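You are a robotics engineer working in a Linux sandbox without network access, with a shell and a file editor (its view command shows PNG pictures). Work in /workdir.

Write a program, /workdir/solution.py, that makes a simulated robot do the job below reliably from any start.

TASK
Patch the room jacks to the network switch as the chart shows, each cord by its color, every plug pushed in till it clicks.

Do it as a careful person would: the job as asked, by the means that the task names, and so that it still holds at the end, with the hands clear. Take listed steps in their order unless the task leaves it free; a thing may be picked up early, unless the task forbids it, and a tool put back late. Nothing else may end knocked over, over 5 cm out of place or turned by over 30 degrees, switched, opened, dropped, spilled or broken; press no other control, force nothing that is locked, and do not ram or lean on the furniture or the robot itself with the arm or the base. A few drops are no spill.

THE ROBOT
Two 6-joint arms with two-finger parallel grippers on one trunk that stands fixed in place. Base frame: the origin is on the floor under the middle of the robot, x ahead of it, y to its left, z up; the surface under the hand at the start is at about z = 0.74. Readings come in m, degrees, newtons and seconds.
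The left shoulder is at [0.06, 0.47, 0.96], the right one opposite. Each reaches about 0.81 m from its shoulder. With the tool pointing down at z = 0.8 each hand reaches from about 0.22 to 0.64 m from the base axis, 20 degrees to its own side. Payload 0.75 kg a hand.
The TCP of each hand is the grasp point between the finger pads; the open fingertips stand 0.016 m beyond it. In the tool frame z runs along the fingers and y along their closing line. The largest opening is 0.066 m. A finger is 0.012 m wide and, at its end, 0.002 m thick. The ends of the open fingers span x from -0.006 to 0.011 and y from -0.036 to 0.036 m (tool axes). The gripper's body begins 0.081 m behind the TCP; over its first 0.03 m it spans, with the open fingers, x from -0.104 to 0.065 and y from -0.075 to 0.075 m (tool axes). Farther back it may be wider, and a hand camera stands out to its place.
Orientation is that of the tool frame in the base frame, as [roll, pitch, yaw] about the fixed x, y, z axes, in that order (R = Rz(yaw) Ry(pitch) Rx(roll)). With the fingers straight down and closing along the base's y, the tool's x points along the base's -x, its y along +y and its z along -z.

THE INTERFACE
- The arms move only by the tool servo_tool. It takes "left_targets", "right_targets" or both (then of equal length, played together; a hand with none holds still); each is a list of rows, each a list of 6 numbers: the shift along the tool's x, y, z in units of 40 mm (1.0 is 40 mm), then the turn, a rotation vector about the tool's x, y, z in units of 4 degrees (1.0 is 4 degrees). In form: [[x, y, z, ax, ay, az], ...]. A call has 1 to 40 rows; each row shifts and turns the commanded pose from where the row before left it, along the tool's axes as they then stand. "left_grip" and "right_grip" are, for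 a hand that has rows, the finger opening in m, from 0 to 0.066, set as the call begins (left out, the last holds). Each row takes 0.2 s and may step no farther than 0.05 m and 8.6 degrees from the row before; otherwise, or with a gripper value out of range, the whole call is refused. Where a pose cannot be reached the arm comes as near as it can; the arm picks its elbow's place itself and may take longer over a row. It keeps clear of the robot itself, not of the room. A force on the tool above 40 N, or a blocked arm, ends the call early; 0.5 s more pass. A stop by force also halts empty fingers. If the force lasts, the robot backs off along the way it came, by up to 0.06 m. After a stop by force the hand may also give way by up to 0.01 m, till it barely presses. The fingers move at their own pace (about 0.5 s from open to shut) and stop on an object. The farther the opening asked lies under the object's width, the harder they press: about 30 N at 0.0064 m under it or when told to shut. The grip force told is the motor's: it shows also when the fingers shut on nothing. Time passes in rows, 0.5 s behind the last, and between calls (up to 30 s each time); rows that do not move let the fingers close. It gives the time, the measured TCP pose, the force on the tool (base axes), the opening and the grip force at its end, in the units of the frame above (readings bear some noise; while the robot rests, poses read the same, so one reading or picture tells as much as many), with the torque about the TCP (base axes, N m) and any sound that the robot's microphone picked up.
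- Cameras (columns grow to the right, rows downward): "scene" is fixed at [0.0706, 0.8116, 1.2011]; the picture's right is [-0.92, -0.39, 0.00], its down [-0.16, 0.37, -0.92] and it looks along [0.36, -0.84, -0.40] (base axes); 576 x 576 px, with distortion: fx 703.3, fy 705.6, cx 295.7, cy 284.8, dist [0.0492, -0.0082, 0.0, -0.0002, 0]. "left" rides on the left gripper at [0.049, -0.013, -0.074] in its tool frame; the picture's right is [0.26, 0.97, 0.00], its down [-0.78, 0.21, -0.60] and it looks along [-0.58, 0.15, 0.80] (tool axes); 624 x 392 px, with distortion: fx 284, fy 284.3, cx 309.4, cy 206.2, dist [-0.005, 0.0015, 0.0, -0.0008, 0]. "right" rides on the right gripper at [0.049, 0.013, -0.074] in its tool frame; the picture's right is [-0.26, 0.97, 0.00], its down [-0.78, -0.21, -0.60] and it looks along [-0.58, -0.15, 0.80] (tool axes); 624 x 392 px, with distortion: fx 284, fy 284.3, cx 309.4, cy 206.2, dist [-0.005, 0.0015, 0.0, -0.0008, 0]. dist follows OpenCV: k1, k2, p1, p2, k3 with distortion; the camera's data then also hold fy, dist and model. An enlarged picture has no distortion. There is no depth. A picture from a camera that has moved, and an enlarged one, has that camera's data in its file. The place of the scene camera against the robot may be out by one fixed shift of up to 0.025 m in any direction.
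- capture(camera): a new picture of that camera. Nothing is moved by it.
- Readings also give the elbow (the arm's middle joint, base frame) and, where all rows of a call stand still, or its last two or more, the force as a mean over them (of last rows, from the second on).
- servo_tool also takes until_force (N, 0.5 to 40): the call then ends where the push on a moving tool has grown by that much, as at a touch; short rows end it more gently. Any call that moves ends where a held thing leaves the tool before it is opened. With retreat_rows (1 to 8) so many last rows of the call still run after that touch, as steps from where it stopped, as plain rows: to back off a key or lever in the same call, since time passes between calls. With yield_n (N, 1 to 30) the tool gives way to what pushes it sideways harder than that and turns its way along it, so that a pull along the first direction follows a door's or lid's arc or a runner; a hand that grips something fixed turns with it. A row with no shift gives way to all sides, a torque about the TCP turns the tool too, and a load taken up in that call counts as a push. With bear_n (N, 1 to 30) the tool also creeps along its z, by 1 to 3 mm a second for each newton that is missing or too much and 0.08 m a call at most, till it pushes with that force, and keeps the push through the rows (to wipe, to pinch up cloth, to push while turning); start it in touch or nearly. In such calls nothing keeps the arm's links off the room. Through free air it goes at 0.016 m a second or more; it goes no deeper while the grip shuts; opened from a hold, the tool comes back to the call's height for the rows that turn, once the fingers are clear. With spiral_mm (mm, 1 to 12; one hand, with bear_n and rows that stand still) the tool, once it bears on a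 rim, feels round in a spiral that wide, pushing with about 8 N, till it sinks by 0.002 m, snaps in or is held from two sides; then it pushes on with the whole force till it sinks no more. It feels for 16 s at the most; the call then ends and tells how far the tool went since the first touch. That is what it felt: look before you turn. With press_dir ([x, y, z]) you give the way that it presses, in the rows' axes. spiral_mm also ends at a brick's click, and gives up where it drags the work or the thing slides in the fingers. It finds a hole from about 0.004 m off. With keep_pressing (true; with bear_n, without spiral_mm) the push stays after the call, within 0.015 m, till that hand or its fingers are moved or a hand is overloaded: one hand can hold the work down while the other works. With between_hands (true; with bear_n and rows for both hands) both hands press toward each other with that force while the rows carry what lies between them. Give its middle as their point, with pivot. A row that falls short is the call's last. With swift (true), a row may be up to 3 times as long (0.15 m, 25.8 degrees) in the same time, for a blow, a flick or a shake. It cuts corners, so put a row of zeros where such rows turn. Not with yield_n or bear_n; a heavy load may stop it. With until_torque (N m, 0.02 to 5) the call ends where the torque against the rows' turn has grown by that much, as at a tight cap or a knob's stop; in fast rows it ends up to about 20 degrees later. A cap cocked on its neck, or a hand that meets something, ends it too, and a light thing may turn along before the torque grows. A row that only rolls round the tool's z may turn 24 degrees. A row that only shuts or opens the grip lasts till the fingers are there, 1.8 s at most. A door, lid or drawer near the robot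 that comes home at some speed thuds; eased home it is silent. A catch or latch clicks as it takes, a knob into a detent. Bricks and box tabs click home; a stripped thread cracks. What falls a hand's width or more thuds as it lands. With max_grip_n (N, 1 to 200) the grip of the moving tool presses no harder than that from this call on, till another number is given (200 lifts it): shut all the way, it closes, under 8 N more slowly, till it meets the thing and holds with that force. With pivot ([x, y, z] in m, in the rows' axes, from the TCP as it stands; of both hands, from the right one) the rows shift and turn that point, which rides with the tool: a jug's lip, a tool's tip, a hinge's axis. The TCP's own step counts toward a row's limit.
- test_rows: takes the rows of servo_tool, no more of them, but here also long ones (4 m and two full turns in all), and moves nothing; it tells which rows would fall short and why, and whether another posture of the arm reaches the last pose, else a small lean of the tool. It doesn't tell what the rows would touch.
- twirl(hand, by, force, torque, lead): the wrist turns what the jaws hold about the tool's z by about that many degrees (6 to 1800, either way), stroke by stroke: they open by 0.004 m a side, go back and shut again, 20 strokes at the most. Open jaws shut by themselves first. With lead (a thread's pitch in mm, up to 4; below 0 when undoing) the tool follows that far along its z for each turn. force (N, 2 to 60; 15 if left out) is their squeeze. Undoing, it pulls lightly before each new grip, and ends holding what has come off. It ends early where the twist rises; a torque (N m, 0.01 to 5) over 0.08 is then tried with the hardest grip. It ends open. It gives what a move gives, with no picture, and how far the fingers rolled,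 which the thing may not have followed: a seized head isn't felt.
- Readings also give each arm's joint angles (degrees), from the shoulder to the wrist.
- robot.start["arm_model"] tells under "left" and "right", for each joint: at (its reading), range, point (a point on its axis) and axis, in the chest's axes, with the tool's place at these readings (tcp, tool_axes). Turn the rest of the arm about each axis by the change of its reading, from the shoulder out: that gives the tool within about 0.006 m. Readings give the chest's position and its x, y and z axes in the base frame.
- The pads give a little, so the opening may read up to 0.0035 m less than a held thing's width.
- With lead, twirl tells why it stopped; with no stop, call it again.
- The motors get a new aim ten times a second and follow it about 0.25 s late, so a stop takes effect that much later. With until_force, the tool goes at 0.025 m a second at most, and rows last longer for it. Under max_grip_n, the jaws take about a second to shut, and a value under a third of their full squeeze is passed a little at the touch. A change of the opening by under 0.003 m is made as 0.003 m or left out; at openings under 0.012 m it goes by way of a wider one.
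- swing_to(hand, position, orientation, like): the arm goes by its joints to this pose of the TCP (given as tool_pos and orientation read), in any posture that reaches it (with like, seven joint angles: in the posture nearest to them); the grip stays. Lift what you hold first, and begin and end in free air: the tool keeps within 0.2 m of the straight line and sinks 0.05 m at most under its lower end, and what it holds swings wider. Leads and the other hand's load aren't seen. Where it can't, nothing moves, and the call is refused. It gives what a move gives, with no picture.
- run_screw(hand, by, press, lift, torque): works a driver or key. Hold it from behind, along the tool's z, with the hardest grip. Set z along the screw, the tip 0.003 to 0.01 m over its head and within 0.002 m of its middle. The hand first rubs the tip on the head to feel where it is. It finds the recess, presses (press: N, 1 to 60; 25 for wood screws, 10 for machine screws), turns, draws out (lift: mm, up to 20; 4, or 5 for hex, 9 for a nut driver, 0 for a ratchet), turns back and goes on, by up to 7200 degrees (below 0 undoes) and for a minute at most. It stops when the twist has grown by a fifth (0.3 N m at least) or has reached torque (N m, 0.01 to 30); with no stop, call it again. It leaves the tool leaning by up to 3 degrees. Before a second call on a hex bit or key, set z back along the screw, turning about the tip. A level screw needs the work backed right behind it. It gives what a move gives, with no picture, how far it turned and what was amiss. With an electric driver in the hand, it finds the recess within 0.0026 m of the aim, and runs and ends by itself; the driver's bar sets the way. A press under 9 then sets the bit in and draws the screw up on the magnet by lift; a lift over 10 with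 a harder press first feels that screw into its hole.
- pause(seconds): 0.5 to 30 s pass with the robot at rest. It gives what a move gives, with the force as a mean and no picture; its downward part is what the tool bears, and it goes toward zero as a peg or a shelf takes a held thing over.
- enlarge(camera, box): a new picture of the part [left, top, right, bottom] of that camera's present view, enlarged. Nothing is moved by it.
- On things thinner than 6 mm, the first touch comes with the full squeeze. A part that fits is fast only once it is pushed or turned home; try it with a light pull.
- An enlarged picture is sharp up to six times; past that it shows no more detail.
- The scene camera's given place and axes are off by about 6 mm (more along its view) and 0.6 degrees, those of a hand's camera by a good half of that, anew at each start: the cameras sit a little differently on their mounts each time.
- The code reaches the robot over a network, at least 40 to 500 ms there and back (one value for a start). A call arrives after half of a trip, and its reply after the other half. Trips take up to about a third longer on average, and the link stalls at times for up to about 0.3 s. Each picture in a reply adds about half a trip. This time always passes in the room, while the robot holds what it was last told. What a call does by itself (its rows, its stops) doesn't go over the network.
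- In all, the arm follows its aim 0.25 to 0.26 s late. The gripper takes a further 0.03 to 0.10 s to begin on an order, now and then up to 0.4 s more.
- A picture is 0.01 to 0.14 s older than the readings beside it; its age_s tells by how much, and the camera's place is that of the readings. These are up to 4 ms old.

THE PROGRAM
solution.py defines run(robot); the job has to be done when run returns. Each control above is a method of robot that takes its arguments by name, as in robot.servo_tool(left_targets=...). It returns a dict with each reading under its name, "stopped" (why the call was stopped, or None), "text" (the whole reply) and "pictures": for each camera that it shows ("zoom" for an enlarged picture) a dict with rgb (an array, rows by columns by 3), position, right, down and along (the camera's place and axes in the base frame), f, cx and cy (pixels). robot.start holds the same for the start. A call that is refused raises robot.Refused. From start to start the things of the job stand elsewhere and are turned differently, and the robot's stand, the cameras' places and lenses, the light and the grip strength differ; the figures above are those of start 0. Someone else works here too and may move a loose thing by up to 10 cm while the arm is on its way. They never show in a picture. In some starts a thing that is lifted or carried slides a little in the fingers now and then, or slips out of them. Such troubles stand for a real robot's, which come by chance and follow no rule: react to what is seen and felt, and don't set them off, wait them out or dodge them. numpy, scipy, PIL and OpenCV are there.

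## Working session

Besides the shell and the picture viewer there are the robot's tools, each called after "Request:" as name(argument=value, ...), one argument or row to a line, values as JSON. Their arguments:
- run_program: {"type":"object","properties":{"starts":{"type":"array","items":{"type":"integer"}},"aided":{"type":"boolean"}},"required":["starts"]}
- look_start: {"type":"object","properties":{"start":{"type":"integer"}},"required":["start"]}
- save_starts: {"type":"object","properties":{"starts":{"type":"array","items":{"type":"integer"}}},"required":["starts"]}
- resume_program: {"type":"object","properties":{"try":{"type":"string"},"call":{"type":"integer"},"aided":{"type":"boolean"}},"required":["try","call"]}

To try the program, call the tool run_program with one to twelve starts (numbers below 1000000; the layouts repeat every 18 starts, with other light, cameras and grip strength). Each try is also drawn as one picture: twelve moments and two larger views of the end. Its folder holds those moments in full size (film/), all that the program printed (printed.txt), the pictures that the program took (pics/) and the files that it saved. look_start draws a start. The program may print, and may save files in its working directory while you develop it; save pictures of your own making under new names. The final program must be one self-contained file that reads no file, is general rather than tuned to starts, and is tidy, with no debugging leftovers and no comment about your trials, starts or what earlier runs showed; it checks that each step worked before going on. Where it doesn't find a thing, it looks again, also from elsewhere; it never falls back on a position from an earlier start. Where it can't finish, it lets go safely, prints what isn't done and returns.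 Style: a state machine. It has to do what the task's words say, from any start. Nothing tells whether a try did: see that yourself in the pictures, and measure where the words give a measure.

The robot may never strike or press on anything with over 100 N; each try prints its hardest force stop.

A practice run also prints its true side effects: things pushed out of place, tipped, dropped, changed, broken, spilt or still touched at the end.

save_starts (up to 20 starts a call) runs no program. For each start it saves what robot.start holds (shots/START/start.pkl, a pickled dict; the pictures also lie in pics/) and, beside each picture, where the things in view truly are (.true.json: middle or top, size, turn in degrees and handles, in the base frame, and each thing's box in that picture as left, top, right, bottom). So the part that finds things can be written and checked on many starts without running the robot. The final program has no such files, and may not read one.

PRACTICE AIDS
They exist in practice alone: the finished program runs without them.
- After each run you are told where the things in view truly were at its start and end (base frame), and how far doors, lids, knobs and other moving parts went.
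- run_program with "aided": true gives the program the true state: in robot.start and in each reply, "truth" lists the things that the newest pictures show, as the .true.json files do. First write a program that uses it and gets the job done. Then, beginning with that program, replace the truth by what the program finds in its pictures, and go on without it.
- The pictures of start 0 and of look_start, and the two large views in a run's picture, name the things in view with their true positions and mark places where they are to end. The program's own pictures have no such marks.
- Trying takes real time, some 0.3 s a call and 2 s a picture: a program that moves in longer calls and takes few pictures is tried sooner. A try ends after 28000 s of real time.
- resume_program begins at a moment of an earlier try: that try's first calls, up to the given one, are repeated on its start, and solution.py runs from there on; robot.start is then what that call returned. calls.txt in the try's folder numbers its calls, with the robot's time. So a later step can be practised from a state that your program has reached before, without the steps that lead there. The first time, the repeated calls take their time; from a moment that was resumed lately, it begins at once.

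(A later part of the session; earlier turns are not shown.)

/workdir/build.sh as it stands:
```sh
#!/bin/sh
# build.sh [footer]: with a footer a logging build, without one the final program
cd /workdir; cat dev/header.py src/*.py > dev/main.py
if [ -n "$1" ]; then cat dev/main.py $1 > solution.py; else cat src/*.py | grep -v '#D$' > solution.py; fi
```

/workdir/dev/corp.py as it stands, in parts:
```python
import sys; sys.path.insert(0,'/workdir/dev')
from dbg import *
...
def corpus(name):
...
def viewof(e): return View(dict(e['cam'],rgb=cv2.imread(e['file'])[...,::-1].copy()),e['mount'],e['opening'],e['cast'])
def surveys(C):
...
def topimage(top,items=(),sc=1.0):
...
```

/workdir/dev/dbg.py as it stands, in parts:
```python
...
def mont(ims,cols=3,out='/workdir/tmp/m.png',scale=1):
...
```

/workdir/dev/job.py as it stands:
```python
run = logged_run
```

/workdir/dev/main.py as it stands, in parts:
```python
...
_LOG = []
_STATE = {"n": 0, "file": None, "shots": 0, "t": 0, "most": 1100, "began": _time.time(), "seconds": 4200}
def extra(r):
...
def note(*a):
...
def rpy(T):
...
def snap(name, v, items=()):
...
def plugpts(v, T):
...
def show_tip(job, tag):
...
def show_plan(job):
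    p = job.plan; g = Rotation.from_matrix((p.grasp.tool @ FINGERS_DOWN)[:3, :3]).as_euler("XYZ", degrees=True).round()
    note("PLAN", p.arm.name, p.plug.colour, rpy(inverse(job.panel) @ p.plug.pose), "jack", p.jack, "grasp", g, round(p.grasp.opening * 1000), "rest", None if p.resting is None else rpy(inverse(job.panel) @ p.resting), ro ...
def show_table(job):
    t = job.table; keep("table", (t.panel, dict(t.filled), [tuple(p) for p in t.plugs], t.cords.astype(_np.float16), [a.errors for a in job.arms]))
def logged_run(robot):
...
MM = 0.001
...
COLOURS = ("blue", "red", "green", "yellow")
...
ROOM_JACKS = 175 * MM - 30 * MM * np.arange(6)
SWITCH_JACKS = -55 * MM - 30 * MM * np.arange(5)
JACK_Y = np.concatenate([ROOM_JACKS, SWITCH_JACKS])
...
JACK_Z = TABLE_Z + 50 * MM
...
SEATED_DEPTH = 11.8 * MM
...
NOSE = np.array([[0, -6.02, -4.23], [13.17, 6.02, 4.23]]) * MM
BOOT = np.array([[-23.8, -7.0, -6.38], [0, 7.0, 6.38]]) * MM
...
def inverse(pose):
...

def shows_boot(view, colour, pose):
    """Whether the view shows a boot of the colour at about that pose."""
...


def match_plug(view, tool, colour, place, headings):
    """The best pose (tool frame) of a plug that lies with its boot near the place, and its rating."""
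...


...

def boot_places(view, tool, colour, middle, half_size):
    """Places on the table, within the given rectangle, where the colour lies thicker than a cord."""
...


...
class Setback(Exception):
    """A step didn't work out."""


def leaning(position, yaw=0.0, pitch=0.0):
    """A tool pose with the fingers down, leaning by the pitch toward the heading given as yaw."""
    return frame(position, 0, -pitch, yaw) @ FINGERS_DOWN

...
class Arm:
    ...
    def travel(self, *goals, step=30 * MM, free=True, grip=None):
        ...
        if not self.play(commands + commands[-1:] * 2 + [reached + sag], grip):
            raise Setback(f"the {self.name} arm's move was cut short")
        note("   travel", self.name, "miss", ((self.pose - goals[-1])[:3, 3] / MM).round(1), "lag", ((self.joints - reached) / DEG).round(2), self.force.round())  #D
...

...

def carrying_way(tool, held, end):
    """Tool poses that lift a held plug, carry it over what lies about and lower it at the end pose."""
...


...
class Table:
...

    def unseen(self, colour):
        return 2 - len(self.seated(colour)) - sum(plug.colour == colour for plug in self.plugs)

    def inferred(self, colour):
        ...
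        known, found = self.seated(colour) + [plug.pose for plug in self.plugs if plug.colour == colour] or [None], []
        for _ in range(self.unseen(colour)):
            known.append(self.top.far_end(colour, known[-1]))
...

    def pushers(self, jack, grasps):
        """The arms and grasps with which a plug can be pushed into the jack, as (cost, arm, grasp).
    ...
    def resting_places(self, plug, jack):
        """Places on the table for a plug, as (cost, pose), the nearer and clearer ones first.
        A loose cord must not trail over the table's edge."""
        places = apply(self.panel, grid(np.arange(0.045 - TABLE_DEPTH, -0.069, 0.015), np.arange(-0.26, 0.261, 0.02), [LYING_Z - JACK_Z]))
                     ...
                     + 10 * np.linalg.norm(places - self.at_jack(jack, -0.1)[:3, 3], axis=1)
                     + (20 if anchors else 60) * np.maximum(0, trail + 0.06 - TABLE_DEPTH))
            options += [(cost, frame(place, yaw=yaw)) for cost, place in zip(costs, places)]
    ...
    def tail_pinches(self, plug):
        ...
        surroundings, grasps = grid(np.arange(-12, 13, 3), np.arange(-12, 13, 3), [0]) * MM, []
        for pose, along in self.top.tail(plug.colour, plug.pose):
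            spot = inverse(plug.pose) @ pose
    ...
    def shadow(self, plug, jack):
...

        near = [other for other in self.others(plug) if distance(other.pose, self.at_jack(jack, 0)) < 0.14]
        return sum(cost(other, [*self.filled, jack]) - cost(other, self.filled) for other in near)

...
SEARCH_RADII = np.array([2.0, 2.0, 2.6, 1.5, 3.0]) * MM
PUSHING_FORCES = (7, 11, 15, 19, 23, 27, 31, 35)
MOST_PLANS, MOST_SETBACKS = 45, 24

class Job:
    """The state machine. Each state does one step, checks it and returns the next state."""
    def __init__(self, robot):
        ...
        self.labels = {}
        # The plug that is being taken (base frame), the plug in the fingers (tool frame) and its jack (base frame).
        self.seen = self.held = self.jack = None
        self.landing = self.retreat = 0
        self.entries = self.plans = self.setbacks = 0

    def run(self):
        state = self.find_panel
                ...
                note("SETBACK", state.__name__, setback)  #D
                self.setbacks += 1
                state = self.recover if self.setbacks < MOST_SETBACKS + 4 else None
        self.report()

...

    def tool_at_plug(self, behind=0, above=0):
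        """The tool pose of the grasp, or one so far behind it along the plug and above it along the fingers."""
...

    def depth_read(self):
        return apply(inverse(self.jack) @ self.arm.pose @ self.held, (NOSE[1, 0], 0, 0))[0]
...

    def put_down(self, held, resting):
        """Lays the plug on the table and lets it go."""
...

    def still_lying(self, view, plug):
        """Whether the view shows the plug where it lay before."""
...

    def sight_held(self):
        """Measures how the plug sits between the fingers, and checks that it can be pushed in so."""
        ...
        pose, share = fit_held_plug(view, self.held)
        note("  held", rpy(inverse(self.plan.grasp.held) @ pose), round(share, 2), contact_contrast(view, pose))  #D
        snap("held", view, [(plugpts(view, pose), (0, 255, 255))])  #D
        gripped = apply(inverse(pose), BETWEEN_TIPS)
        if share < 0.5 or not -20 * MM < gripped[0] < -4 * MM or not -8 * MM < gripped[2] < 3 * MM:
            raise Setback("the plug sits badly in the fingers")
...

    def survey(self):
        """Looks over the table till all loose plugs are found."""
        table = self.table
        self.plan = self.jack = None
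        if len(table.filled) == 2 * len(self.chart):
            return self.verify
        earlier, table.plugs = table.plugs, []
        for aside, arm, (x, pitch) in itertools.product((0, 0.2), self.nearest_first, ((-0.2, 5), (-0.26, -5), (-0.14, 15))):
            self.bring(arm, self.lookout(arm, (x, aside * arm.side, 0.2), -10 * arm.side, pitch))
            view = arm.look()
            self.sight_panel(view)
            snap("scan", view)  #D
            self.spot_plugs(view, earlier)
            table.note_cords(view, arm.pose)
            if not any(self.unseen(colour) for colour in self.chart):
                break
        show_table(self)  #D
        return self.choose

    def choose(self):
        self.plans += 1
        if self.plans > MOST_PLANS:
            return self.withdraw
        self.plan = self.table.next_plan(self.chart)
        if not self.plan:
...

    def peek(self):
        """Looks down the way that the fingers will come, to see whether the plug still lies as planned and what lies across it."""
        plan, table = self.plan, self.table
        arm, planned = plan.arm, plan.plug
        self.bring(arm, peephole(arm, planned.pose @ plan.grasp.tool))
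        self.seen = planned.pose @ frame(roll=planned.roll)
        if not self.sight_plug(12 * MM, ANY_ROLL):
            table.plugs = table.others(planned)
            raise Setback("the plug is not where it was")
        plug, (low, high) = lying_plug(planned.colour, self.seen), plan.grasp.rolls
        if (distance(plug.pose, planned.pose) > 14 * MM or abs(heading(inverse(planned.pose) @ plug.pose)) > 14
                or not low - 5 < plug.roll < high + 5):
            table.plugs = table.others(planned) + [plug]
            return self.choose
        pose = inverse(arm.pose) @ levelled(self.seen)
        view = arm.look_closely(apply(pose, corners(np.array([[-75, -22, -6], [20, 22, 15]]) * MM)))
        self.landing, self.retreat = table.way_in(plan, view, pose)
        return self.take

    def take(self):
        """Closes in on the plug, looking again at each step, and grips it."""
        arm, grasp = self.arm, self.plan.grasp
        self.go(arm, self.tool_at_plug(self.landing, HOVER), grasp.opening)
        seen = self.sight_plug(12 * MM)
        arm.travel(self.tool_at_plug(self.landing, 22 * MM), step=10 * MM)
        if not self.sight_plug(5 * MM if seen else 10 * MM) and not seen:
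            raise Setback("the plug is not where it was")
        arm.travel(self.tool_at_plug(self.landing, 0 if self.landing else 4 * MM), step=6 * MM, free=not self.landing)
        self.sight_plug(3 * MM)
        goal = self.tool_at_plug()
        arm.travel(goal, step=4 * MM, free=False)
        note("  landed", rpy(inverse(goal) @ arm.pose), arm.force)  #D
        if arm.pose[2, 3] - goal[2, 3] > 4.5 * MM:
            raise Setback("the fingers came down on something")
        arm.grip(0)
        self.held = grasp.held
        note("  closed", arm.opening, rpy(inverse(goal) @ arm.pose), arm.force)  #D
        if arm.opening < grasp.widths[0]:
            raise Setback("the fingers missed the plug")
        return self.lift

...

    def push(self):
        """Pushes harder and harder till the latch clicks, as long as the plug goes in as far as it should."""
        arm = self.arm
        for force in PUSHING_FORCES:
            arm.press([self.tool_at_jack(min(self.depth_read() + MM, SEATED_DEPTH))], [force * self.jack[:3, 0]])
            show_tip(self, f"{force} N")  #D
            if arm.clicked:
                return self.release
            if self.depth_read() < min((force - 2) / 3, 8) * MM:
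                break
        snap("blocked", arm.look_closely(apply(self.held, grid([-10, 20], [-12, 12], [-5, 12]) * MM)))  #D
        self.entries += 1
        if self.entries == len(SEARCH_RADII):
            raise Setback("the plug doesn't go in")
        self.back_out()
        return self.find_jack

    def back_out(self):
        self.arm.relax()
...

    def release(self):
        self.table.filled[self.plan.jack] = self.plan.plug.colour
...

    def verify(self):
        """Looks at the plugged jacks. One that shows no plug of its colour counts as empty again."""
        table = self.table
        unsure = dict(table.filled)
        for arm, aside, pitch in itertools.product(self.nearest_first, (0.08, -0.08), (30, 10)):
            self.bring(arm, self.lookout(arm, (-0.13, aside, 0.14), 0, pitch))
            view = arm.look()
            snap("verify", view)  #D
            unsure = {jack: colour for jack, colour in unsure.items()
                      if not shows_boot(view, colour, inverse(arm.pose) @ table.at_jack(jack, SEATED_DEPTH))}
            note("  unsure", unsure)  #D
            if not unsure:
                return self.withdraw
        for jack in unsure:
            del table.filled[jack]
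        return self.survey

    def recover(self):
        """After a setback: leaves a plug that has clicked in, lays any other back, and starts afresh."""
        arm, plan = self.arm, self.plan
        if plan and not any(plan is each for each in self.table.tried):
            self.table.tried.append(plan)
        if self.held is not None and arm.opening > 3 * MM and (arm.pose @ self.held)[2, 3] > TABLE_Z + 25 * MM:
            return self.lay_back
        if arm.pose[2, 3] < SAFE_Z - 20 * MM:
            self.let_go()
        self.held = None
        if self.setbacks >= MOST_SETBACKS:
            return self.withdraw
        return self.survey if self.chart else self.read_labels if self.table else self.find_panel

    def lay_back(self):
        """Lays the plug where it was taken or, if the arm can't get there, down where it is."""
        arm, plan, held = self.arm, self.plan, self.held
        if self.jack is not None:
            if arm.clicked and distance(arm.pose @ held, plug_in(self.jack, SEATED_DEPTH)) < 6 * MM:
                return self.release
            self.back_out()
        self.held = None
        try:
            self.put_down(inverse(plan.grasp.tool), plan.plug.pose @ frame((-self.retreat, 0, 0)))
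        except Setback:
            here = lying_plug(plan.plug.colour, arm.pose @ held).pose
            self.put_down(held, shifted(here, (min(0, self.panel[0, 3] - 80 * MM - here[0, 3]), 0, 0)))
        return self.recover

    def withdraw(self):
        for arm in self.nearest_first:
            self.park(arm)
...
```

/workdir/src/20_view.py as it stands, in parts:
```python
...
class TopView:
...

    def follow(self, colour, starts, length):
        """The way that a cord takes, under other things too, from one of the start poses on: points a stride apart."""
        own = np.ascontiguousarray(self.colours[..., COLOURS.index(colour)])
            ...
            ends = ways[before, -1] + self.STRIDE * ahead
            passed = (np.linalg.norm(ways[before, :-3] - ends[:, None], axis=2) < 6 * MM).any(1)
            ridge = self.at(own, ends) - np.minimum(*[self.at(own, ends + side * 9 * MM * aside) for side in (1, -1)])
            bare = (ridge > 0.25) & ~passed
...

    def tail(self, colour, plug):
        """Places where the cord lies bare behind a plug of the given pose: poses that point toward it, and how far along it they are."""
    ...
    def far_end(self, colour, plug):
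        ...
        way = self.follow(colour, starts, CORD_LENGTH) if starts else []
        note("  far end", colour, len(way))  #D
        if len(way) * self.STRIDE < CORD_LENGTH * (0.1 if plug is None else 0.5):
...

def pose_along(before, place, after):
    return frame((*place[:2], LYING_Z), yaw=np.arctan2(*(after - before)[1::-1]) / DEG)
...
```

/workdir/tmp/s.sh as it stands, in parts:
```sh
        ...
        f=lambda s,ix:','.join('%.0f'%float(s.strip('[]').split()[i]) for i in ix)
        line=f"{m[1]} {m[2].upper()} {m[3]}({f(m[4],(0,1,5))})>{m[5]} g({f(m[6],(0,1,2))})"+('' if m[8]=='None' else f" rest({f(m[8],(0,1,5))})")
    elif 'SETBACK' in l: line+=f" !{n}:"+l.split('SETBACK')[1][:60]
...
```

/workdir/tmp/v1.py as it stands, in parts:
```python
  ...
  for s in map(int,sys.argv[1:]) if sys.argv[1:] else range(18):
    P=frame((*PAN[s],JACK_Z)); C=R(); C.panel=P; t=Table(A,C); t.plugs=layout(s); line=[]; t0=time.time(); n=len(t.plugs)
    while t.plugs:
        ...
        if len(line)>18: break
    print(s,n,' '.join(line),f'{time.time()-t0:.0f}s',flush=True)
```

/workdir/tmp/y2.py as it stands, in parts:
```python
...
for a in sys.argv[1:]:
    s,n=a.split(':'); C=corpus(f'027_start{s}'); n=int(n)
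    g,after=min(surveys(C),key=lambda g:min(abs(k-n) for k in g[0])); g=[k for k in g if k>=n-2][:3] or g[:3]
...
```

View /workdir/tmp/m.png

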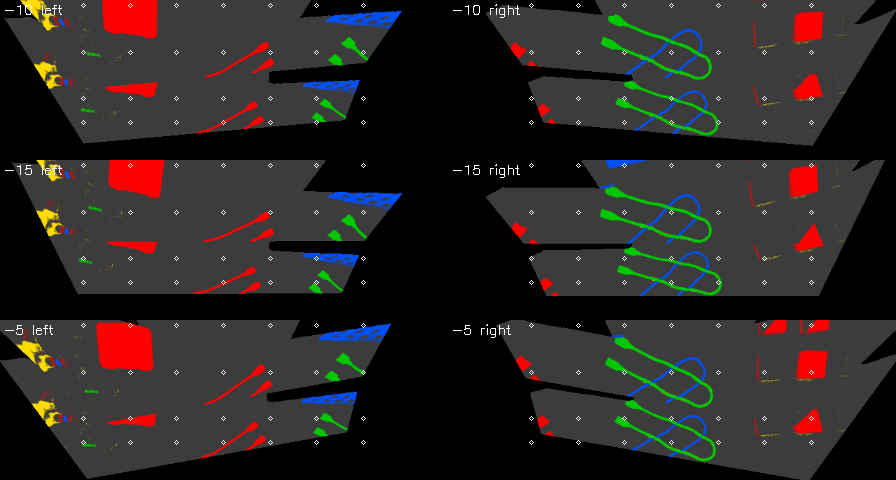

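```bash
cd /workdir; cat > tmp/ed.py <<'E'
class Ed:
    def __init__(s,name): s.p='/workdir/src/'+{'g':'10_geometry','v':'20_view','a':'30_arm','p':'40_plan','j':'50_job'}[name]+'.py'; s.s=open(s.p).read()
    def rep(s,a,b,all=False):
        assert a in s.s,a
        assert all or s.s.count(a)==1,('many',a)
        s.s=s.s.replace(a,b); return s
    def between(s,a,b,new):
        i=s.s.index(a); j=s.s.index(b,i); s.s=s.s[:i]+new+s.s[j:]; return s
    def save(s): open(s.p,'w').write(s.s)
E
python3 - <<'E'
import sys; sys.path.insert(0,'/workdir/tmp')
from ed import Ed
e=Ed('a')
e.rep('''    """A step didn't work out."""
''','''    """A step didn't work out."""


class Snag(Setback):
    """The hand, or what it holds, is caught on something."""
''').rep('''raise Setback(f"the {self.name} arm's move was cut short")''','''raise Snag(f"the {self.name} arm's move was cut short")''')
e.save()
e=Ed('j')
e.between('PUSHING_FORCES =','class Job','''PUSHING_FORCES = (8, 12, 16, 20, 24, 28)
PULLING_FORCES = (8, 14, 20, 26)
# Tool places (x, z in the panel's frame) and pitches that pan the camera over the table from one point.
SURVEY_LOOKOUTS = ((-0.151, 0.217, 20), (-0.167, 0.2, 5), (-0.186, 0.189, -10))
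MOST_PLANS, MOST_SETBACKS = 90, 60


''')
e.rep('''        # The plug that is being taken (base frame), the plug in the fingers (tool frame) and its jack (base frame).
''','''        # The spot that is being gripped (base frame), the plug in the fingers (tool frame) and its jack (base frame).
''').rep('''        self.entries = self.plans = self.setbacks = 0
''','''        self.entries = self.plans = self.setbacks = 0
        self.snagged = False
''').rep('''                self.setbacks += 1
''','''                self.setbacks += 1
                self.snagged = isinstance(setback, Snag)
''')
e.between('    def tool_at_plug','    def depth_read','''    def tool_at_spot(self, behind=0, above=0):
        """The tool pose of the grasp, or one so far behind it along the cord and above it along the fingers."""
        grasp = self.plan.grasp
        return backed_off(levelled(self.seen) @ frame((-behind, 0, min(behind, 2.5 * MM))) @ inverse(grasp.spot) @ grasp.tool, above)

    def tool_at_jack(self, depth, across=(0, 0), pitch=-2.0, yaw=0.0):
        """The tool pose that has the plug's tip this deep in the jack, tilted about the part that is inside.
        A plug that dips its nose jams, so it is held a little nose up."""
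        inside = frame((max(depth, 0) / 2, 0, 0))
        return plug_in(self.jack @ inside @ frame(pitch=pitch, yaw=yaw) @ inverse(inside), depth, across) @ inverse(self.held)

''')
e.rep('''    def put_down(self''','''    def wiggle(self, force):
        """Pushes the plug in with the force, or pulls it out, while rocking it so that it doesn't jam."""
        depth, phases = min(self.depth_read() + np.sign(force) * MM, SEATED_DEPTH), np.arange(1, 17) / 16 * 2 * np.pi
        sideways = 4 * ramp(phases, 2 * np.pi, 1.6 * np.pi)
        self.arm.press([self.tool_at_jack(depth, pitch=3.5 * (np.sin(phase) - 1), yaw=2 * np.sin(2 * phase)) for phase in phases],
                       [self.jack[:3, :3] @ (force, side * np.cos(3 * phase), side * np.sin(3 * phase)) for side, phase in zip(sideways, phases)])
        show_tip(self, f"{force} N")  #D

    def back_out(self):
        """Draws the plug out of its jack. Tells whether it came out."""
        arm = self.arm
        arm.relax()
        for force in PULLING_FORCES:
            if self.depth_read() > 3 * MM:
                self.wiggle(-force)
        arm.relax()
        if self.depth_read() > 6 * MM:
            return False
        arm.travel(shifted(arm.pose, -max(0, self.depth_read() + 15 * MM) * self.jack[:3, 0]), step=5 * MM, free=False)
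        return True

    def put_down(self''')
e.between('    def unseen','    def still_lying','')
e.rep('self.unseen(colour)','self.table.unseen(colour)',all=True)
e.rep('''                if (plug.colour == colour and self.table.unseen(colour) and self.still_lying(own, plug)''','''                if (plug.colour == colour and table.unseen(colour) and self.still_lying(own, plug)''')
e.rep('''            if self.table.unseen(colour):
                table.plugs +=''','''            if table.unseen(colour):
                table.plugs +=''')
e.between('    def sight_held','        note("  held"','''    def sight_cord(self, wide):
        """Measures the spot of the cord that is to be pinched, as sight_plug does a plug."""
        arm, colour = self.arm, self.plan.plug.colour
        expected = inverse(arm.pose) @ self.seen
        view = arm.look_closely(apply(expected, grid([-1, 1], [-1, 1], [-0.2]) * (wide + 14 * MM))).of_colour(colour)
        pose, rating = match_cord(view, colour, expected, wide)
        note("  sight cord", rpy(inverse(expected) @ pose), round(rating, 2))  #D
        snap("cord", view, [(apply(pose, grid(np.arange(-11, 12, 2), [-2.3, 2.3], [-4]) * MM), (0, 255, 255))])  #D
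        if rating > 0.4:
            self.seen = arm.pose @ pose
        return rating > 0.4

    def sight_spot(self, wide):
        return self.sight_cord(wide) if self.plan.grasp.widths == ON_CORD else self.sight_plug(wide)

    def view_held(self):
        """A close view of the plug in the fingers. Checks that no other cord is caught between them over it."""
        self.check_hold()
        view = self.arm.look_closely(apply(self.held, np.array([[-41, -6, -7], [-41, 6, -7], [18, -10, 8], [18, 10, 8]]) * MM))
        top = view.project(apply(self.held, grid(np.arange(-20, -3, 4), np.arange(-5, 6), [8]) * MM))
        covered = sample(view.cords(set(COLOURS) - {self.plan.plug.colour}), top).reshape(5, -1).mean(1)
        if covered.min() > 0.25:
            snap("caught", view)  #D
            raise Snag("another cord is caught in the fingers")
        return view

    def sight_held(self):
        """Measures how the plug sits between the fingers, and checks that it can be pushed in so."""
        arm, view = self.arm, self.view_held()
        pose, share = fit_held_plug(view, self.held)
''')
e.rep("not -8 * MM < gripped[2] < 3 * MM","not -12 * MM < gripped[2] < 3 * MM")
e.between('    def survey','    def choose','''    def survey(self):
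        """Looks over the table till all loose plugs are found, or at least their cords lead to them."""
        table = self.table
        self.plan = self.jack = None
        if len(table.filled) == 2 * len(self.chart):
            return self.verify
        earlier, table.plugs, table.top = [plug for plug in table.plugs if plug.sure], [], TopView(self.panel)
        near = (0, 0.05, -0.05)[self.setbacks % 3]
        for index, (aside, arm) in enumerate(itertools.product((near, 0.2), self.nearest_first)):
            for x, z, pitch in SURVEY_LOOKOUTS:
                self.bring(arm, self.lookout(arm, (x, aside * arm.side, z), -10 * arm.side, pitch))
                view = arm.look()
                self.sight_panel(view)
                snap("scan", view)  #D
                self.spot_plugs(view, earlier)
                table.top.add(view, arm.pose)
            inferred = [plug for colour in self.chart for plug in table.inferred(colour)] if index else []
            if len(inferred) == sum(map(table.unseen, self.chart)):
                break
        table.plugs += inferred
        show_table(self)  #D
        return self.choose

''')
e.between('    def peek','    def carry','''    def peek(self):
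        """Looks down the way that the fingers will come, to see whether all lies as planned and what lies across it."""
        plan, table = self.plan, self.table
        arm, planned, grasp = plan.arm, plan.plug, plan.grasp
        self.bring(arm, peephole(arm, planned.pose @ grasp.tool))
        pinching = grasp.widths == ON_CORD
        self.seen = planned.pose @ (grasp.spot if pinching else frame(roll=planned.roll))
        if not (self.sight_cord(8 * MM) if pinching else self.sight_plug(12 * MM, ANY_ROLL)):
            table.plugs = table.others(planned)
            raise Setback("the plug is not where it was")
        plug = lying_plug(planned.colour, self.seen)
        if not pinching and (distance(plug.pose, planned.pose) > 14 * MM or abs(heading(inverse(planned.pose) @ plug.pose)) > 14
                             or not grasp.rolls[0] - 5 < plug.roll < grasp.rolls[1] + 5):
            table.plugs, way = table.others(planned) + [plug], None
        else:
            spot = inverse(arm.pose) @ levelled(self.seen)
            way = table.way_in(plan, arm.look_closely(apply(spot, corners(np.array([[-75, -22, -6], [20, 22, 15]]) * MM))), spot)
        if not way:
            table.tried.append(plan)
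            return self.choose
        self.landing, self.retreat = way
        return self.take

    def take(self):
        """Closes in on the spot, looking again at each step, sets the fingertips on the table and grips."""
        arm, grasp = self.arm, self.plan.grasp
        self.go(arm, self.tool_at_spot(self.landing, HOVER), grasp.opening)
        seen = self.sight_spot(12 * MM)
        arm.travel(self.tool_at_spot(self.landing, 24 * MM), step=10 * MM)
        if not self.sight_spot(5 * MM if seen else 10 * MM) and not seen:
            raise Setback("the plug is not where it was")
        arm.travel(self.tool_at_spot(self.landing, 0 if self.landing else 7 * MM), step=6 * MM, free=not self.landing)
        self.sight_spot(3 * MM)
        goal = self.tool_at_spot()
        arm.travel(goal, step=4 * MM, free=False)
        note("  landed", ((arm.pose - goal)[:3, 3] / MM).round(1), arm.force)  #D
        if goal[2, 3] < JACK_Z:
            depth, force = (3 * MM, 5) if grasp.widths == ON_CORD else (0, 2)
            arm.press([shifted(goal, (0, 0, -depth))], [np.array([0, 0, -force - 5 * abs(goal[2, 1])])])
        note("  pressed", ((arm.pose - goal)[:3, 3] / MM).round(1), arm.force)  #D
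        if arm.pose[2, 3] - goal[2, 3] > 6.5 * MM:
            raise Setback("the fingers came down on something")
        arm.grip(0)
        self.held = grasp.held
        note("  closed", arm.opening, ((arm.pose - goal)[:3, 3] / MM).round(1), arm.force)  #D
        self.check_hold()
        return self.lift

    def lift(self):
        arm = self.arm
        drawn = shifted(arm.pose, levelled(self.seen)[:3, :3] @ (-self.retreat, 0, self.retreat / 10))
        arm.travel(drawn, backed_off(drawn, HOVER), step=12 * MM)
        self.check_hold()
        return self.carry if self.plan.resting is None else self.lay_down

    def lay_down(self):
        if self.plan.grasp.widths == ON_BOOT:
            self.view_held()
        self.put_down(self.held, self.plan.resting)
        self.table.plugs = self.table.others(self.plan.plug)
        self.table.tried.append(self.plan)
        return self.survey

''')
e.between('    def push','    def release','''    def push(self):
        """Pushes harder and harder till the latch clicks, as long as the plug goes in as far as it should."""
        arm = self.arm
        for force in PUSHING_FORCES:
            self.wiggle(force)
            if arm.clicked:
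                return self.release
            if self.depth_read() < min((force - 2) / 3, 8) * MM:
                break
        snap("blocked", arm.look_closely(apply(self.held, grid([-10, 20], [-12, 12], [-5, 12]) * MM)))  #D
        self.entries += 1
        if not self.back_out():
            return self.release
        if self.entries == len(SEARCH_RADII):
            raise Setback("the plug doesn't go in")
        return self.find_jack

''')
e.between('    def verify','    def recover','''    def verify(self):
        """Looks closely at the plugged jacks. One that has lost its plug counts as empty again,
        and a plug that stands out is taken anew."""
        table, unsure = self.table, dict(self.table.filled)
        for arm, aside, row in itertools.product(self.nearest_first, (0, 0.05, -0.05), (ROOM_JACKS, SWITCH_JACKS)):
            jacks = {jack: colour for jack, colour in table.filled.items() if JACK_Y[jack] in row}
            if not unsure.keys() & jacks:
                continue
            self.bring(arm, self.lookout(arm, (-0.07, row.mean() + aside, 0.12), 0, 22))
            view = arm.look_closely(apply(inverse(arm.pose) @ self.panel, corners(box_of(row) * [0, 1, 0.8] - [[0.03, 0, 0], [0, 0, 0]])))
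            panel = self.sight_panel(view)
            panel = inverse(arm.pose) @ self.panel if panel is None else panel
            for jack, shortfall in shortfalls(view, panel, jacks).items():
                if jack in unsure and shortfall > 3 * MM:
                    return self.reseat(jack, shortfall)
                unsure.pop(jack, None)
            lost = [jack for jack in unsure.keys() & jacks if dark_jacks(view, panel)[jack] > 0]
            for jack in lost:
                del table.filled[jack]
            note("  unsure", unsure, "lost", lost)  #D
            if lost:
                return self.survey
        return self.withdraw

    def reseat(self, jack, shortfall):
        table = self.table
        plug = Plug(table.filled.pop(jack), table.at_jack(jack, SEATED_DEPTH - shortfall))
        self.plan = table.insertion(plug, [], jack, table.pushers(jack, PLAIN_GRASPS))
        self.plans += 1
        if not self.plan or self.plans > MOST_PLANS:
            raise Setback("a plug that stands out can't be taken")
        self.seen, self.landing, self.retreat = plug.pose, 0, 30 * MM
        self.bring(self.plan.arm, self.tool_at_spot(0, 90 * MM))
        return self.take

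''')
e.rep("self.held is not None and arm.opening > 3 * MM and","self.held is not None and arm.opening > ON_CORD[0] and")
e.between('    def lay_back','    def withdraw','''    def lay_back(self):
        """Lays the plug where it is easier to take or, if it is caught, where it was taken; failing that, down where it is."""
        arm, plan, held = self.arm, self.plan, self.held
        if self.jack is not None:
            if arm.clicked and distance(arm.pose @ held, plug_in(self.jack, SEATED_DEPTH)) < 6 * MM or not self.back_out():
                return self.release
        relay = not self.snagged and self.table.relay(plan.plug, plan.jack, [(0, arm, plan.grasp)])
        origin = lying_plug(plan.plug.colour, plan.plug.pose @ frame((-self.retreat, 0, 0))).pose
        self.held = None
        try:
            self.put_down(*((plan.grasp.held, relay.resting) if relay else (inverse(plan.grasp.tool), origin)))
        except Snag:
            here = lying_plug(plan.plug.colour, arm.pose @ held).pose
            self.put_down(held, shifted(here, (min(0, self.panel[0, 3] - 80 * MM - here[0, 3]), 0, 0)))
        return self.recover

''')
e.save()
e=Ed('v')
e.between('def shows_boot','def match_plug','')
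e.rep('def boot_places(','''def shortfalls(view, panel, jacks):
    """For those of the plugged jacks whose plugs show: how much farther each stands out than the deepest of them."""
    depths = {}
    for jack, colour in jacks.items():
        starts = [panel @ frame((depth - NOSE[1, 0], JACK_Y[jack], 0)) for depth in SEATED_DEPTH - np.array([0, -2, 2, 4, 6, 8, 10]) * MM]
        pose, share = fit_plug(view.of_colour(colour), starts, spread((3, 1.5, 0.1), (1, 2, 2)), depth=SEATED_DEPTH)
        boot = sample(view.likeness(colour), view.project(apply(pose, grid([-21, -17, -13, -9, -5], [-4, 0, 4], [6]) * MM))).mean()
        note("  seated", jack, colour, rpy(inverse(starts[0]) @ pose), round(share, 2), round(float(boot), 2))  #D
        snap(f"seated{jack}", view, [(plugpts(view, pose), (0, 255, 255))])  #D
        if share > 0.55 and boot > 0.6:
            depths[jack] = (inverse(panel) @ pose)[0, 3]
    return {jack: max(depths.values()) - depth for jack, depth in depths.items()} if len(depths) > 1 else {}


def boot_places(''')
e.save()
s=open('dev/header.py').read()
s=s.replace("t.cords.astype(_np.float16), [a.errors for a in job.arms]))","None, [a.errors for a in job.arms]))\n    top = t.top; pal = _np.array([[255,80,0],[0,0,255],[0,200,0],[0,220,255]], _np.float32)\n    im = _np.clip(top.colours @ pal + (top.steepness > 0)[..., None] * 60 * (1 - top.colours.sum(2, keepdims=True)), 0, 255).astype(_np.uint8)\n    for p in t.plugs:\n        for q in apply(inverse(top.origin) @ p.pose, _np.vstack([corners(BOOT), corners(NOSE)[4:]]))[:, 1::-1] / top.CELL: cv2.circle(im, tuple(q.round().astype(int)), 1, (255, 255, 255) if p.sure else (255, 0, 255), -1)\n    if _STATE['file']: cv2.imwrite(f\"t{_STATE['n']:04d}_top.png\", im[::-1, ::-1][:, 70:-70])")
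s=s.replace('''"rest", None if p.resting is None else rpy(inverse(job.panel) @ p.resting), round(p.cost, 1))''','''"rest", None if p.resting is None else rpy(inverse(job.panel) @ p.resting), round(p.cost, 1), "" if p.plug.sure else "VAGUE", f"TAIL{distance(p.grasp.spot, _np.eye(4)) * 1000:.0f}" if p.grasp.widths == ON_CORD else "CONE" if p.grasp.widths == ON_CONE else "")''')
s=s.replace('"most": 1100','"most": 1300')
open('dev/header.py','w').write(s)
s=open('tmp/v1.py').read()
s=s.replace("t.plugs=layout(s);","t.top=TopView(P); t.plugs=layout(s);")
open('tmp/v1.py','w').write(s)
s=open('tmp/s.sh').read()
s=s.replace('''f" rest({f(m[8],(0,1,5))})")''','''f" rest({f(m[8],(0,1,5))})")+''.join(' '+w for w in re.findall(r'VAGUE|TAIL\\d+|CONE',l))''')
open('tmp/s.sh','w').write(s)
E
./build.sh dev/job.py; python3 -m pyflakes dev/main.py 2>&1 | head; (python3 tmp/v1.py 0 1 2 3 4 5 6 7 8 > tmp/o1.txt &  python3 tmp/v1.py 9 10 11 12 13 14 15 16 17 > tmp/o2.txt; wait); cat tmp/o1.txt tmp/o2.txt
```

```text
python3.13: No module named pyflakes
0 8 g7Lp18r-22 g3Lp18 r1Lp18 r8Lp25r-8~55 b6Rp18*(-160,-40,89) b6Lp25 y5Lp18 b0Rp18*(-175,-40,86) b0Lp18 y10Lp18r-13*(-175,-160,-86) y10Rp18 8s
1 8 r1Lp-18r13*(-115,100,-118) r1Lp18r8 g7Lp-0r-32*(-100,-40,83) g7Lp18r-8 g3Lp25 r8Lp25 b6Lp25 y5Lp25 b0Lp18 y10Lp38~57 16s
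2 8 g7Rp25r-16 g3Rp18*(-130,40,84) g3Lp18 r1Lp-0r32*(-85,80,-84) r1Lp25r8 r8Lp18r13*(-115,-100,-59) r8Rp25 b6Rp32 y5Lp25 b0Rp18*(-160,60,98) b0Lp18 y10Lp18*(-175,-80,-92) y10Rp18 12s
3 8 r1Lp18 r8Lp38r-8~56 g7Lp18r-8~58 g3Lp18 y5Lp25 b6Lp-18*(-160,60,105) b6Lp32 b0Rp32*(-190,-0,99) b0Lp25 y10Lp18*(-205,-200,-92) y10Rp25~55 12s
4 8 r1Lp-0r32*(-70,120,-65) r1Lp25 r8Lp18*(-145,-100,-66) r8Rp25 g7Rp25r-8 g3Rp32*(-130,80,82) g3Lp25 b6Rp38 b0Rp18*(-175,60,88) b0Lp18 y10Lp18r13*(-145,-100,-71) y10Rp18 STUCK [('yellow', array([-23.4,  -5.5, -97. ]))] 27s
5 8 r1Lp18r8 r8Lp18*(-130,-100,-94) r8Rp18 g7Rp32r-16 g3Rp18*(-130,40,80) g3Lp18 b6Rp32 y5Lp25 b0Rp18*(-160,60,97) b0Lp18 y10Lp32*(-130,-120,-102) y10Rp18 10s
6 8 g7Lp18r-8 g3Lp25 r1Lp-0*(-115,80,-113) r1Lp25 r8Lp32 y5Lp25r-8 b6Rp38~58 b0Rp18r13*(-160,-40,90) b0Lp18 y10Lp32r-28~57 10s
7 8 r1Lp-34r13*(-115,120,-120) r1Lp18r8 r8Lp25 g7Lp18r-28 g3Lp18r-8 y5Lp-0r24*(-85,-0,-89) y5Lp25 y10Lp32r8 b6Lp25 b0Lp18r16 19s
8 8 g7Rp25r-8 g3Rp18*(-115,100,75) g3Lp25 r1Lp18r16 r8Lp18*(-130,-40,-78) r8Rp18 y5Lp32~55 b6Rp18 y10Rp25 b0Rp18r13*(-160,80,84) b0Lp18 12s
9 8 r1Lp38r8 r8Lp38 g7Rp38r-8~58 g3Rp18*(-115,-40,86) g3Lp18 b6Lp25 y5Lp25 b0Lp25 y10Lp38~58 8s
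10 8 g7Lp-0r-32*(-70,20,76) g7Lp25 g3Lp25 r1Lp-0r32*(-70,140,-85) r1Lp25 r8Lp25r16~55 y5Lp32 b6Lp25 y10Lp18r-13*(-160,-180,-72) y10Rp25 b0Lp25r16 16s
11 8 g7Rp34r-13*(-115,-60,50) g7Lp18r-8 g3Lp25 r1Lp-0r26*(-100,100,-84) r1Lp25r16 r8Lp32 y5Lp38r16 y10Lp38~57 b6Lp25 b0Lp18 25s
12 8 g7Lp-0r-32*(-85,-60,84) g7Lp25r-8 g3Lp25r-8 y5Lp25 b6Lp18 y10Lp38 b0Lp18r16 r8Lp-18r13*(-100,20,-100) r8Lp25 STUCK [('red', array([ -25. ,   53.6, -100. ]))] 19s
13 8 r1Lp18r22 r8Lp18r13*(-130,-60,-80) r8Rp25 g7Rp25r-22 g3Rp18*(-145,120,98) g3Lp25 y5Lp38 y10Rp18 b6Rp25 b0Rp18r13*(-175,80,89) b0Lp18 14s
14 6 g7Rp25r-22 g3Rp18r-13*(-115,20,74) g3Lp18 r1Lp18r22 r8Lp18*(-130,-60,-74) r8Rp18 b6Rp25r8 y5Lp25 6s
15 8 r1Lp18r16 g7Rp18r-16 g3Rp18*(-130,60,93) g3Lp18 r8Lp18*(-115,-100,-83) r8Rp18 y5Lp25 b6Rp25r8 y10Rp18r8 b0Rp18*(-145,20,67) b0Lp25 13s
16 8 r1Lp18r22 r8Lp18r13*(-130,-60,-82) r8Rp25 g7Rp25r-8 g3Rp18*(-130,100,85) g3Lp25 b6Rp25r8 y5Lp38 b0Rp18r13*(-145,80,73) b0Lp25 y10Lp18*(-175,-40,-92) y10Rp18 6s
17 8 r1Lp25r16 r8Lp38 g7Rp34r-13*(-100,-80,48) b6Lp25 y5Lp25 g7Lp25 g3Rp32*(-130,-60,73) g3Lp25 b0Lp18 y10Lp38~57 11s
```

```bash
cd /workdir; cat > tmp/y5.py <<'E'
import sys; sys.path.insert(0,'/workdir/tmp'); sys.path.insert(0,'/workdir/dev')
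from corp import *
from v1 import arms,CH,R
A=arms(0); ims=[]
for a in sys.argv[1:]:
    s,n=a.split(':'); C=corpus(f'027_start{s}'); n=int(n)
    g,after=min(surveys(C),key=lambda g:min(abs(k-n) for k in g[0])); g=[k for k in g if k>=n-2][:3] or g[:3]
    e=C[g[-1]]; c=R(); c.panel=P=e['panel']; t=Table(A,c); t.top=top=TopView(P); t.filled=e['filled']
    for k in g: top.add(viewof(C[k]),C[k]['tool'])
    t.plugs=[Plug(*p) for p in (C[after]['plugs'] if after else e['plugs'])]; t0=time.time()
    t.plugs+=[p for col in CH for p in t.inferred(col)]
    p=t.next_plan(CH); items=[(apply(q.pose,corners(BOOT)),(255,255,255) if q.sure else (255,0,255),1) for q in t.plugs]
    if p:
        gg=Rotation.from_matrix((inverse(p.grasp.spot)@p.grasp.tool@FINGERS_DOWN)[:3,:3]).as_euler('XYZ',degrees=True).round()
        print(a,p.arm.name,p.plug.colour,p.plug.sure,rpy(inverse(P)@p.plug.pose)[[0,1,5]].round(),p.jack,gg,round(p.grasp.widths[0]*1e3),'spot',rpy(p.grasp.spot)[[0,1,5]].round(),'rest',None if p.resting is None else rpy(inverse(P)@p.resting)[[0,1,5]].round(),f'{time.time()-t0:.0f}s')
        items.append((apply(p.plug.pose@p.grasp.tool,[[5*MM,s*p.grasp.opening/2,.016] for s in(1,-1)]),(255,255,0),3))
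        if p.resting is not None: items+=[(apply(p.resting,np.vstack([corners(BOOT),NOSE.mean(0)])),(255,255,0),1),((p.resting@p.grasp.spot)[None,:3,3],(255,255,0),4)]
    else: print(a,'none',f'{time.time()-t0:.0f}s')
    im=topimage(top,items,1.5)[:300,270:-270].copy(); cv2.putText(im,f'{s}:{g}',(3,14),0,0.45,(255,255,255),1); ims.append(im)
mont(ims,4)
E
python3 tmp/y5.py 34:457 34:410 35:503 43:376 37:350 38:355 39:337 44:398 41:347 42:111 43:509 42:500
```

```text
34:457 right yellow False [-3. -3. -6.] 10 [-0.  0.  0.] 1 spot [-60.  -2.  15.] rest [ -70. -160.   -6.] 0s
34:410 right yellow True [-37. 100.  14.] 10 [  8. -38.   0.] 11 spot [0. 0. 0.] rest None 0s
35:503 left yellow True [-64. -38. -74.] 10 [ 16. -38.  -0.] 11 spot [0. 0. 0.] rest None 1s
43:376 left green True [ -6. -19.  22.] 3 [16.  0.  0.] 1 spot [-130.  -22.    8.] rest [-70.  40.  22.] 1s
37:350 left yellow True [-172.    1. -134.] 10 [ -0. -38.   0.] 11 spot [0. 0. 0.] rest None 0s
38:355 right green False [   3. -114.  -31.] 3 [-0.  0.  0.] 1 spot [-125.  -35.   23.] rest [-70. -40. -31.] 1s
39:337 left yellow True [-12. -13. -34.] 10 [ -0. -25.   0.] 1 spot [-48.  -0.   0.] rest [ -70. -160.   -9.] 1s
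44:398 right blue True [-16. -85.   6.] 0 [-0.  0.  0.] 1 spot [-84.   1.  -6.] rest [-70.  -0.   6.] 0s
41:347 left yellow False [-1. 72.  6.] 10 [-0.  0.  0.] 1 spot [-72.   2.  -4.] rest [-70.  -0.   6.] 1s
42:111 left red True [ -70.   58. -115.] 1 [-0.  0.  0.] 11 spot [0. 0. 0.] rest [-115.  120. -115.] 2s
43:509 left blue True [-66.  36.  55.] 0 [ -0. -18.   0.] 11 spot [0. 0. 0.] rest None 1s
42:500 right blue False [-214.  -82.  129.] 6 [  0. -25.   0.] 1 spot [-48.   1.  -2.] rest [-130.  -80.   79.] 1s
```

View /workdir/tmp/m.png

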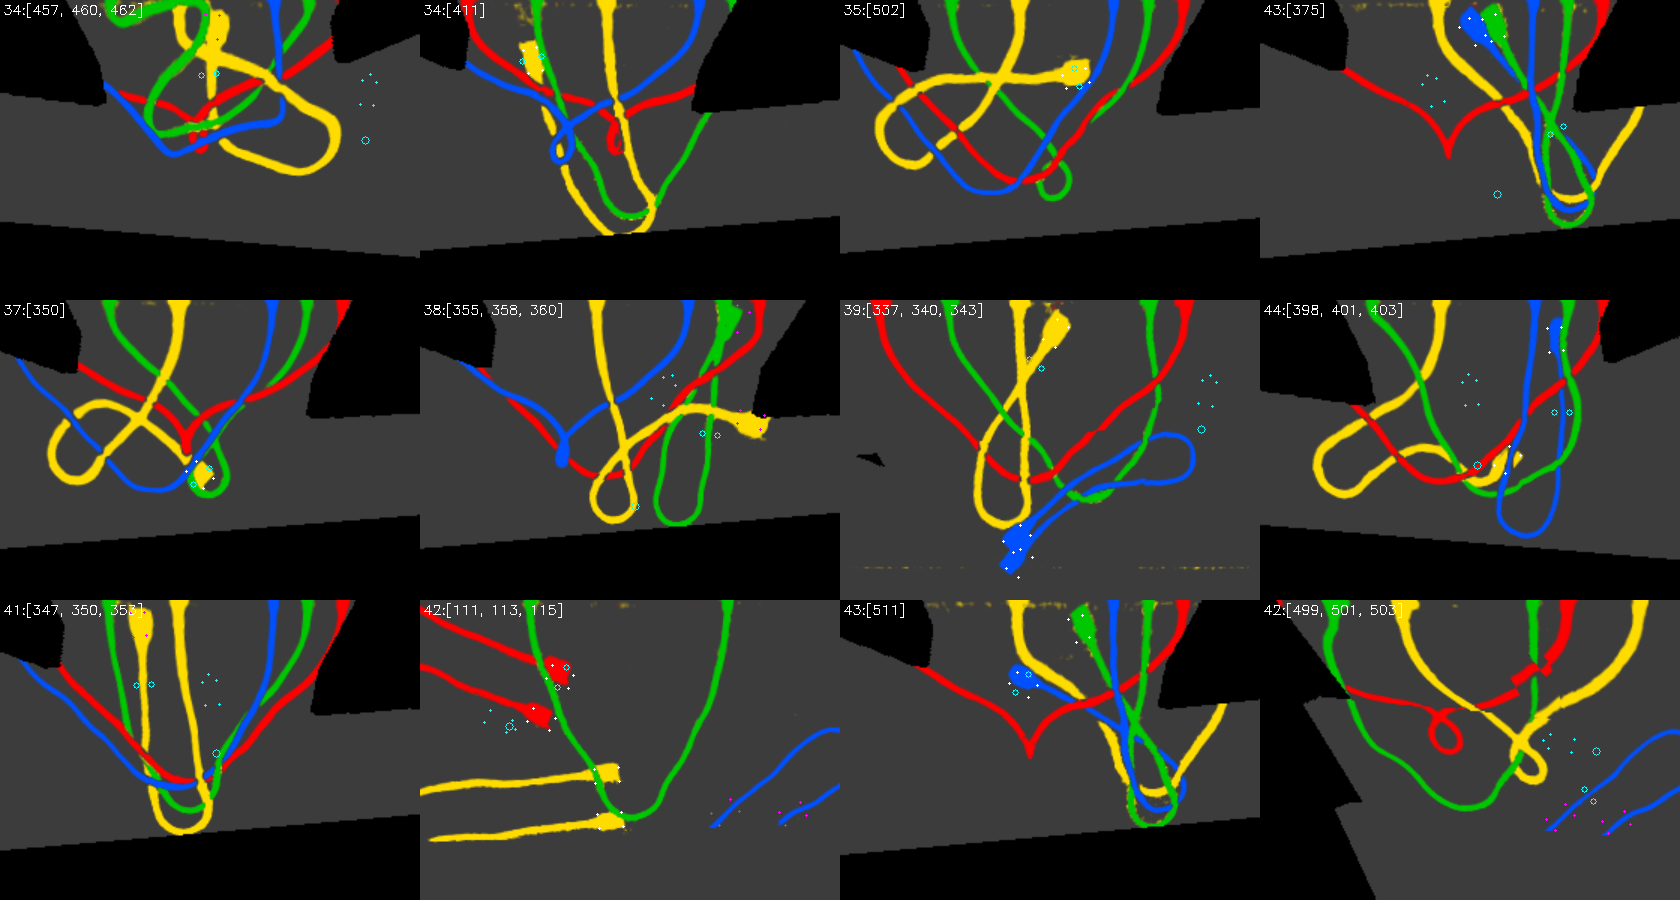

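```bash
cd /workdir; python3 - <<'E'
import sys; sys.path.insert(0,'/workdir/tmp')
from ed import Ed
e=Ed('v')
e.rep('''    def follow(self, colour, starts, length):
        """The way that a cord takes, under other things too, from one of the start poses on: points a stride apart."""''',
'''    def follow(self, colour, starts, length, taken=np.zeros((0, 3))):
        """The way that a cord takes, under other things too, from one of the start poses on: points a stride apart.
        It only crosses itself and the points that are taken by its other end."""''')
e.rep('''            passed = (np.linalg.norm(ways[before, :-3] - ends[:, None], axis=2) < 6 * MM).any(1)
''','''            passed = near(ends, ways[before, :-3], 6 * MM) | near(ends, taken, 6 * MM)
''')
e.between('    def tail(self','        note("  far end"','''    def starts_at(self, plug):
        """Poses from which the cord of a plug may be seen to leave; that of a plugged one hangs above the table."""
        ends = [apply(plug, (CONE[0, 0], aside * MM, 0)) for aside in (0, -2.5, 2.5, -5, 5)]
        shown = [eye + (end - eye) * (LYING_Z - eye[2]) / (end[2] - eye[2]) for eye in self.eyes for end in ends]
        return [frame(place, yaw=heading(plug) + 180 + yaw) for place in shown for yaw in (0, -15, 15)]

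    def tail(self, colour, plug, seated):
        """Places where the cord lies bare behind a plug of the given pose, away from the cord's seated plug, if any:
        poses that point toward the plug, and how far along the cord they are."""
        taken = np.vstack([np.zeros((0, 3))] + [self.follow(colour, self.starts_at(pose), 0.2) for pose in seated])
        way = self.follow(colour, self.starts_at(plug), 0.22, taken)[:25]
        bare = (self.at(self.colours, way)[:, COLOURS.index(colour)] > 0.35) & ~near(way, taken, 9 * MM)
        return [(pose_along(*way[k - 1:k + 2][::-1]), k * self.STRIDE) for k in range(2, len(way) - 1, 2) if bare[k - 1:k + 2].all()]

    def far_end(self, colour, plug):
        """About where a plug of the cord lies, given the pose of its other plug or None; None if the cord can't be followed."""
        if plug is None:
            shown = self.places[(self.colours[..., COLOURS.index(colour)] > 0.7) & (abs(self.AXES[1]) < 0.35)]
            starts = [frame(place, yaw=yaw) for place in shown[::len(shown) // 12 + 1] for yaw in range(0, 360, 15)]
        else:
            starts = self.starts_at(plug)
        way = self.follow(colour, starts, CORD_LENGTH) if starts else []
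''')
e.rep('''def pose_along(''','''def near(points, others, reach):
    return (np.linalg.norm(others - points[:, None], axis=2) < reach).any(1)


def pose_along(''')
e.save()
e=Ed('p')
e.rep("self.top.tail(plug.colour, plug.pose)","self.top.tail(plug.colour, plug.pose, self.seated(plug.colour))")
e.rep('''        A loose cord must not trail over the table's edge."""''','''        The cord will push it back toward the panel a little, and a loose cord must not trail over the table's edge."""''')
e.rep('''                     + (20 if anchors else 60) *''','''                     + 80 * np.maximum(0, apply(inverse(self.panel), places)[:, 0] + 0.115)
                     + (20 if anchors else 60) *''')
e.save()
e=Ed('j')
e.rep("near = (0, 0.05, -0.05)[self.setbacks % 3]","offset = (0, 0.05, -0.05)[self.setbacks % 3]").rep("itertools.product((near, 0.2)","itertools.product((offset, 0.2)").save()
e=Ed('p')
e.rep("        near = [other for other in self.others(plug) if","        beneath = [other for other in self.others(plug) if").rep("for other in near)","for other in beneath)").save()
s=open('tmp/v1.py').read().replace("t.top=TopView(P);","t.top=TopView(P); t.top.eyes=[np.array([.2,0,1.])];"); open('tmp/v1.py','w').write(s)
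E
./build.sh dev/job.py; python3 tmp/y5.py 34:457 43:376 38:355 39:337 44:398 41:347 42:500
```

```text
34:457 right yellow False [-14.  -3.  -2.] 10 [  0. -25.   0.] 1 spot [-48.   0.   7.] rest [-115. -160.  -27.] 1s
43:376 left green True [ -6. -19.  22.] 3 [-24.   0.   0.] 4 spot [0. 0. 0.] rest [-115.   80.   -3.] 2s
38:355 left green False [  5. -99. -21.] 3 [-0.  0.  0.] 1 spot [-156.    7.    3.] rest [-145. -140.  -71.] 1s
39:337 left yellow True [-12. -13. -34.] 10 [ -0. -25.   0.] 1 spot [-48.  -0.   0.] rest [-115. -200.  -34.] 1s
44:398 right blue True [-16. -85.   6.] 0 [-0.  0.  0.] 1 spot [-84.   1.  -4.] rest [-115.  -20.  -44.] 1s
41:347 left yellow False [-1. 74.  8.] 10 [-16.   0.   0.] 1 spot [-60.   1.  -3.] rest [-115. -100.   33.] 1s
42:500 right blue False [-214.  -82.  129.] 6 [  0. -25.   0.] 1 spot [-48.   1.  -2.] rest [-130.  -80.   79.] 1s
```

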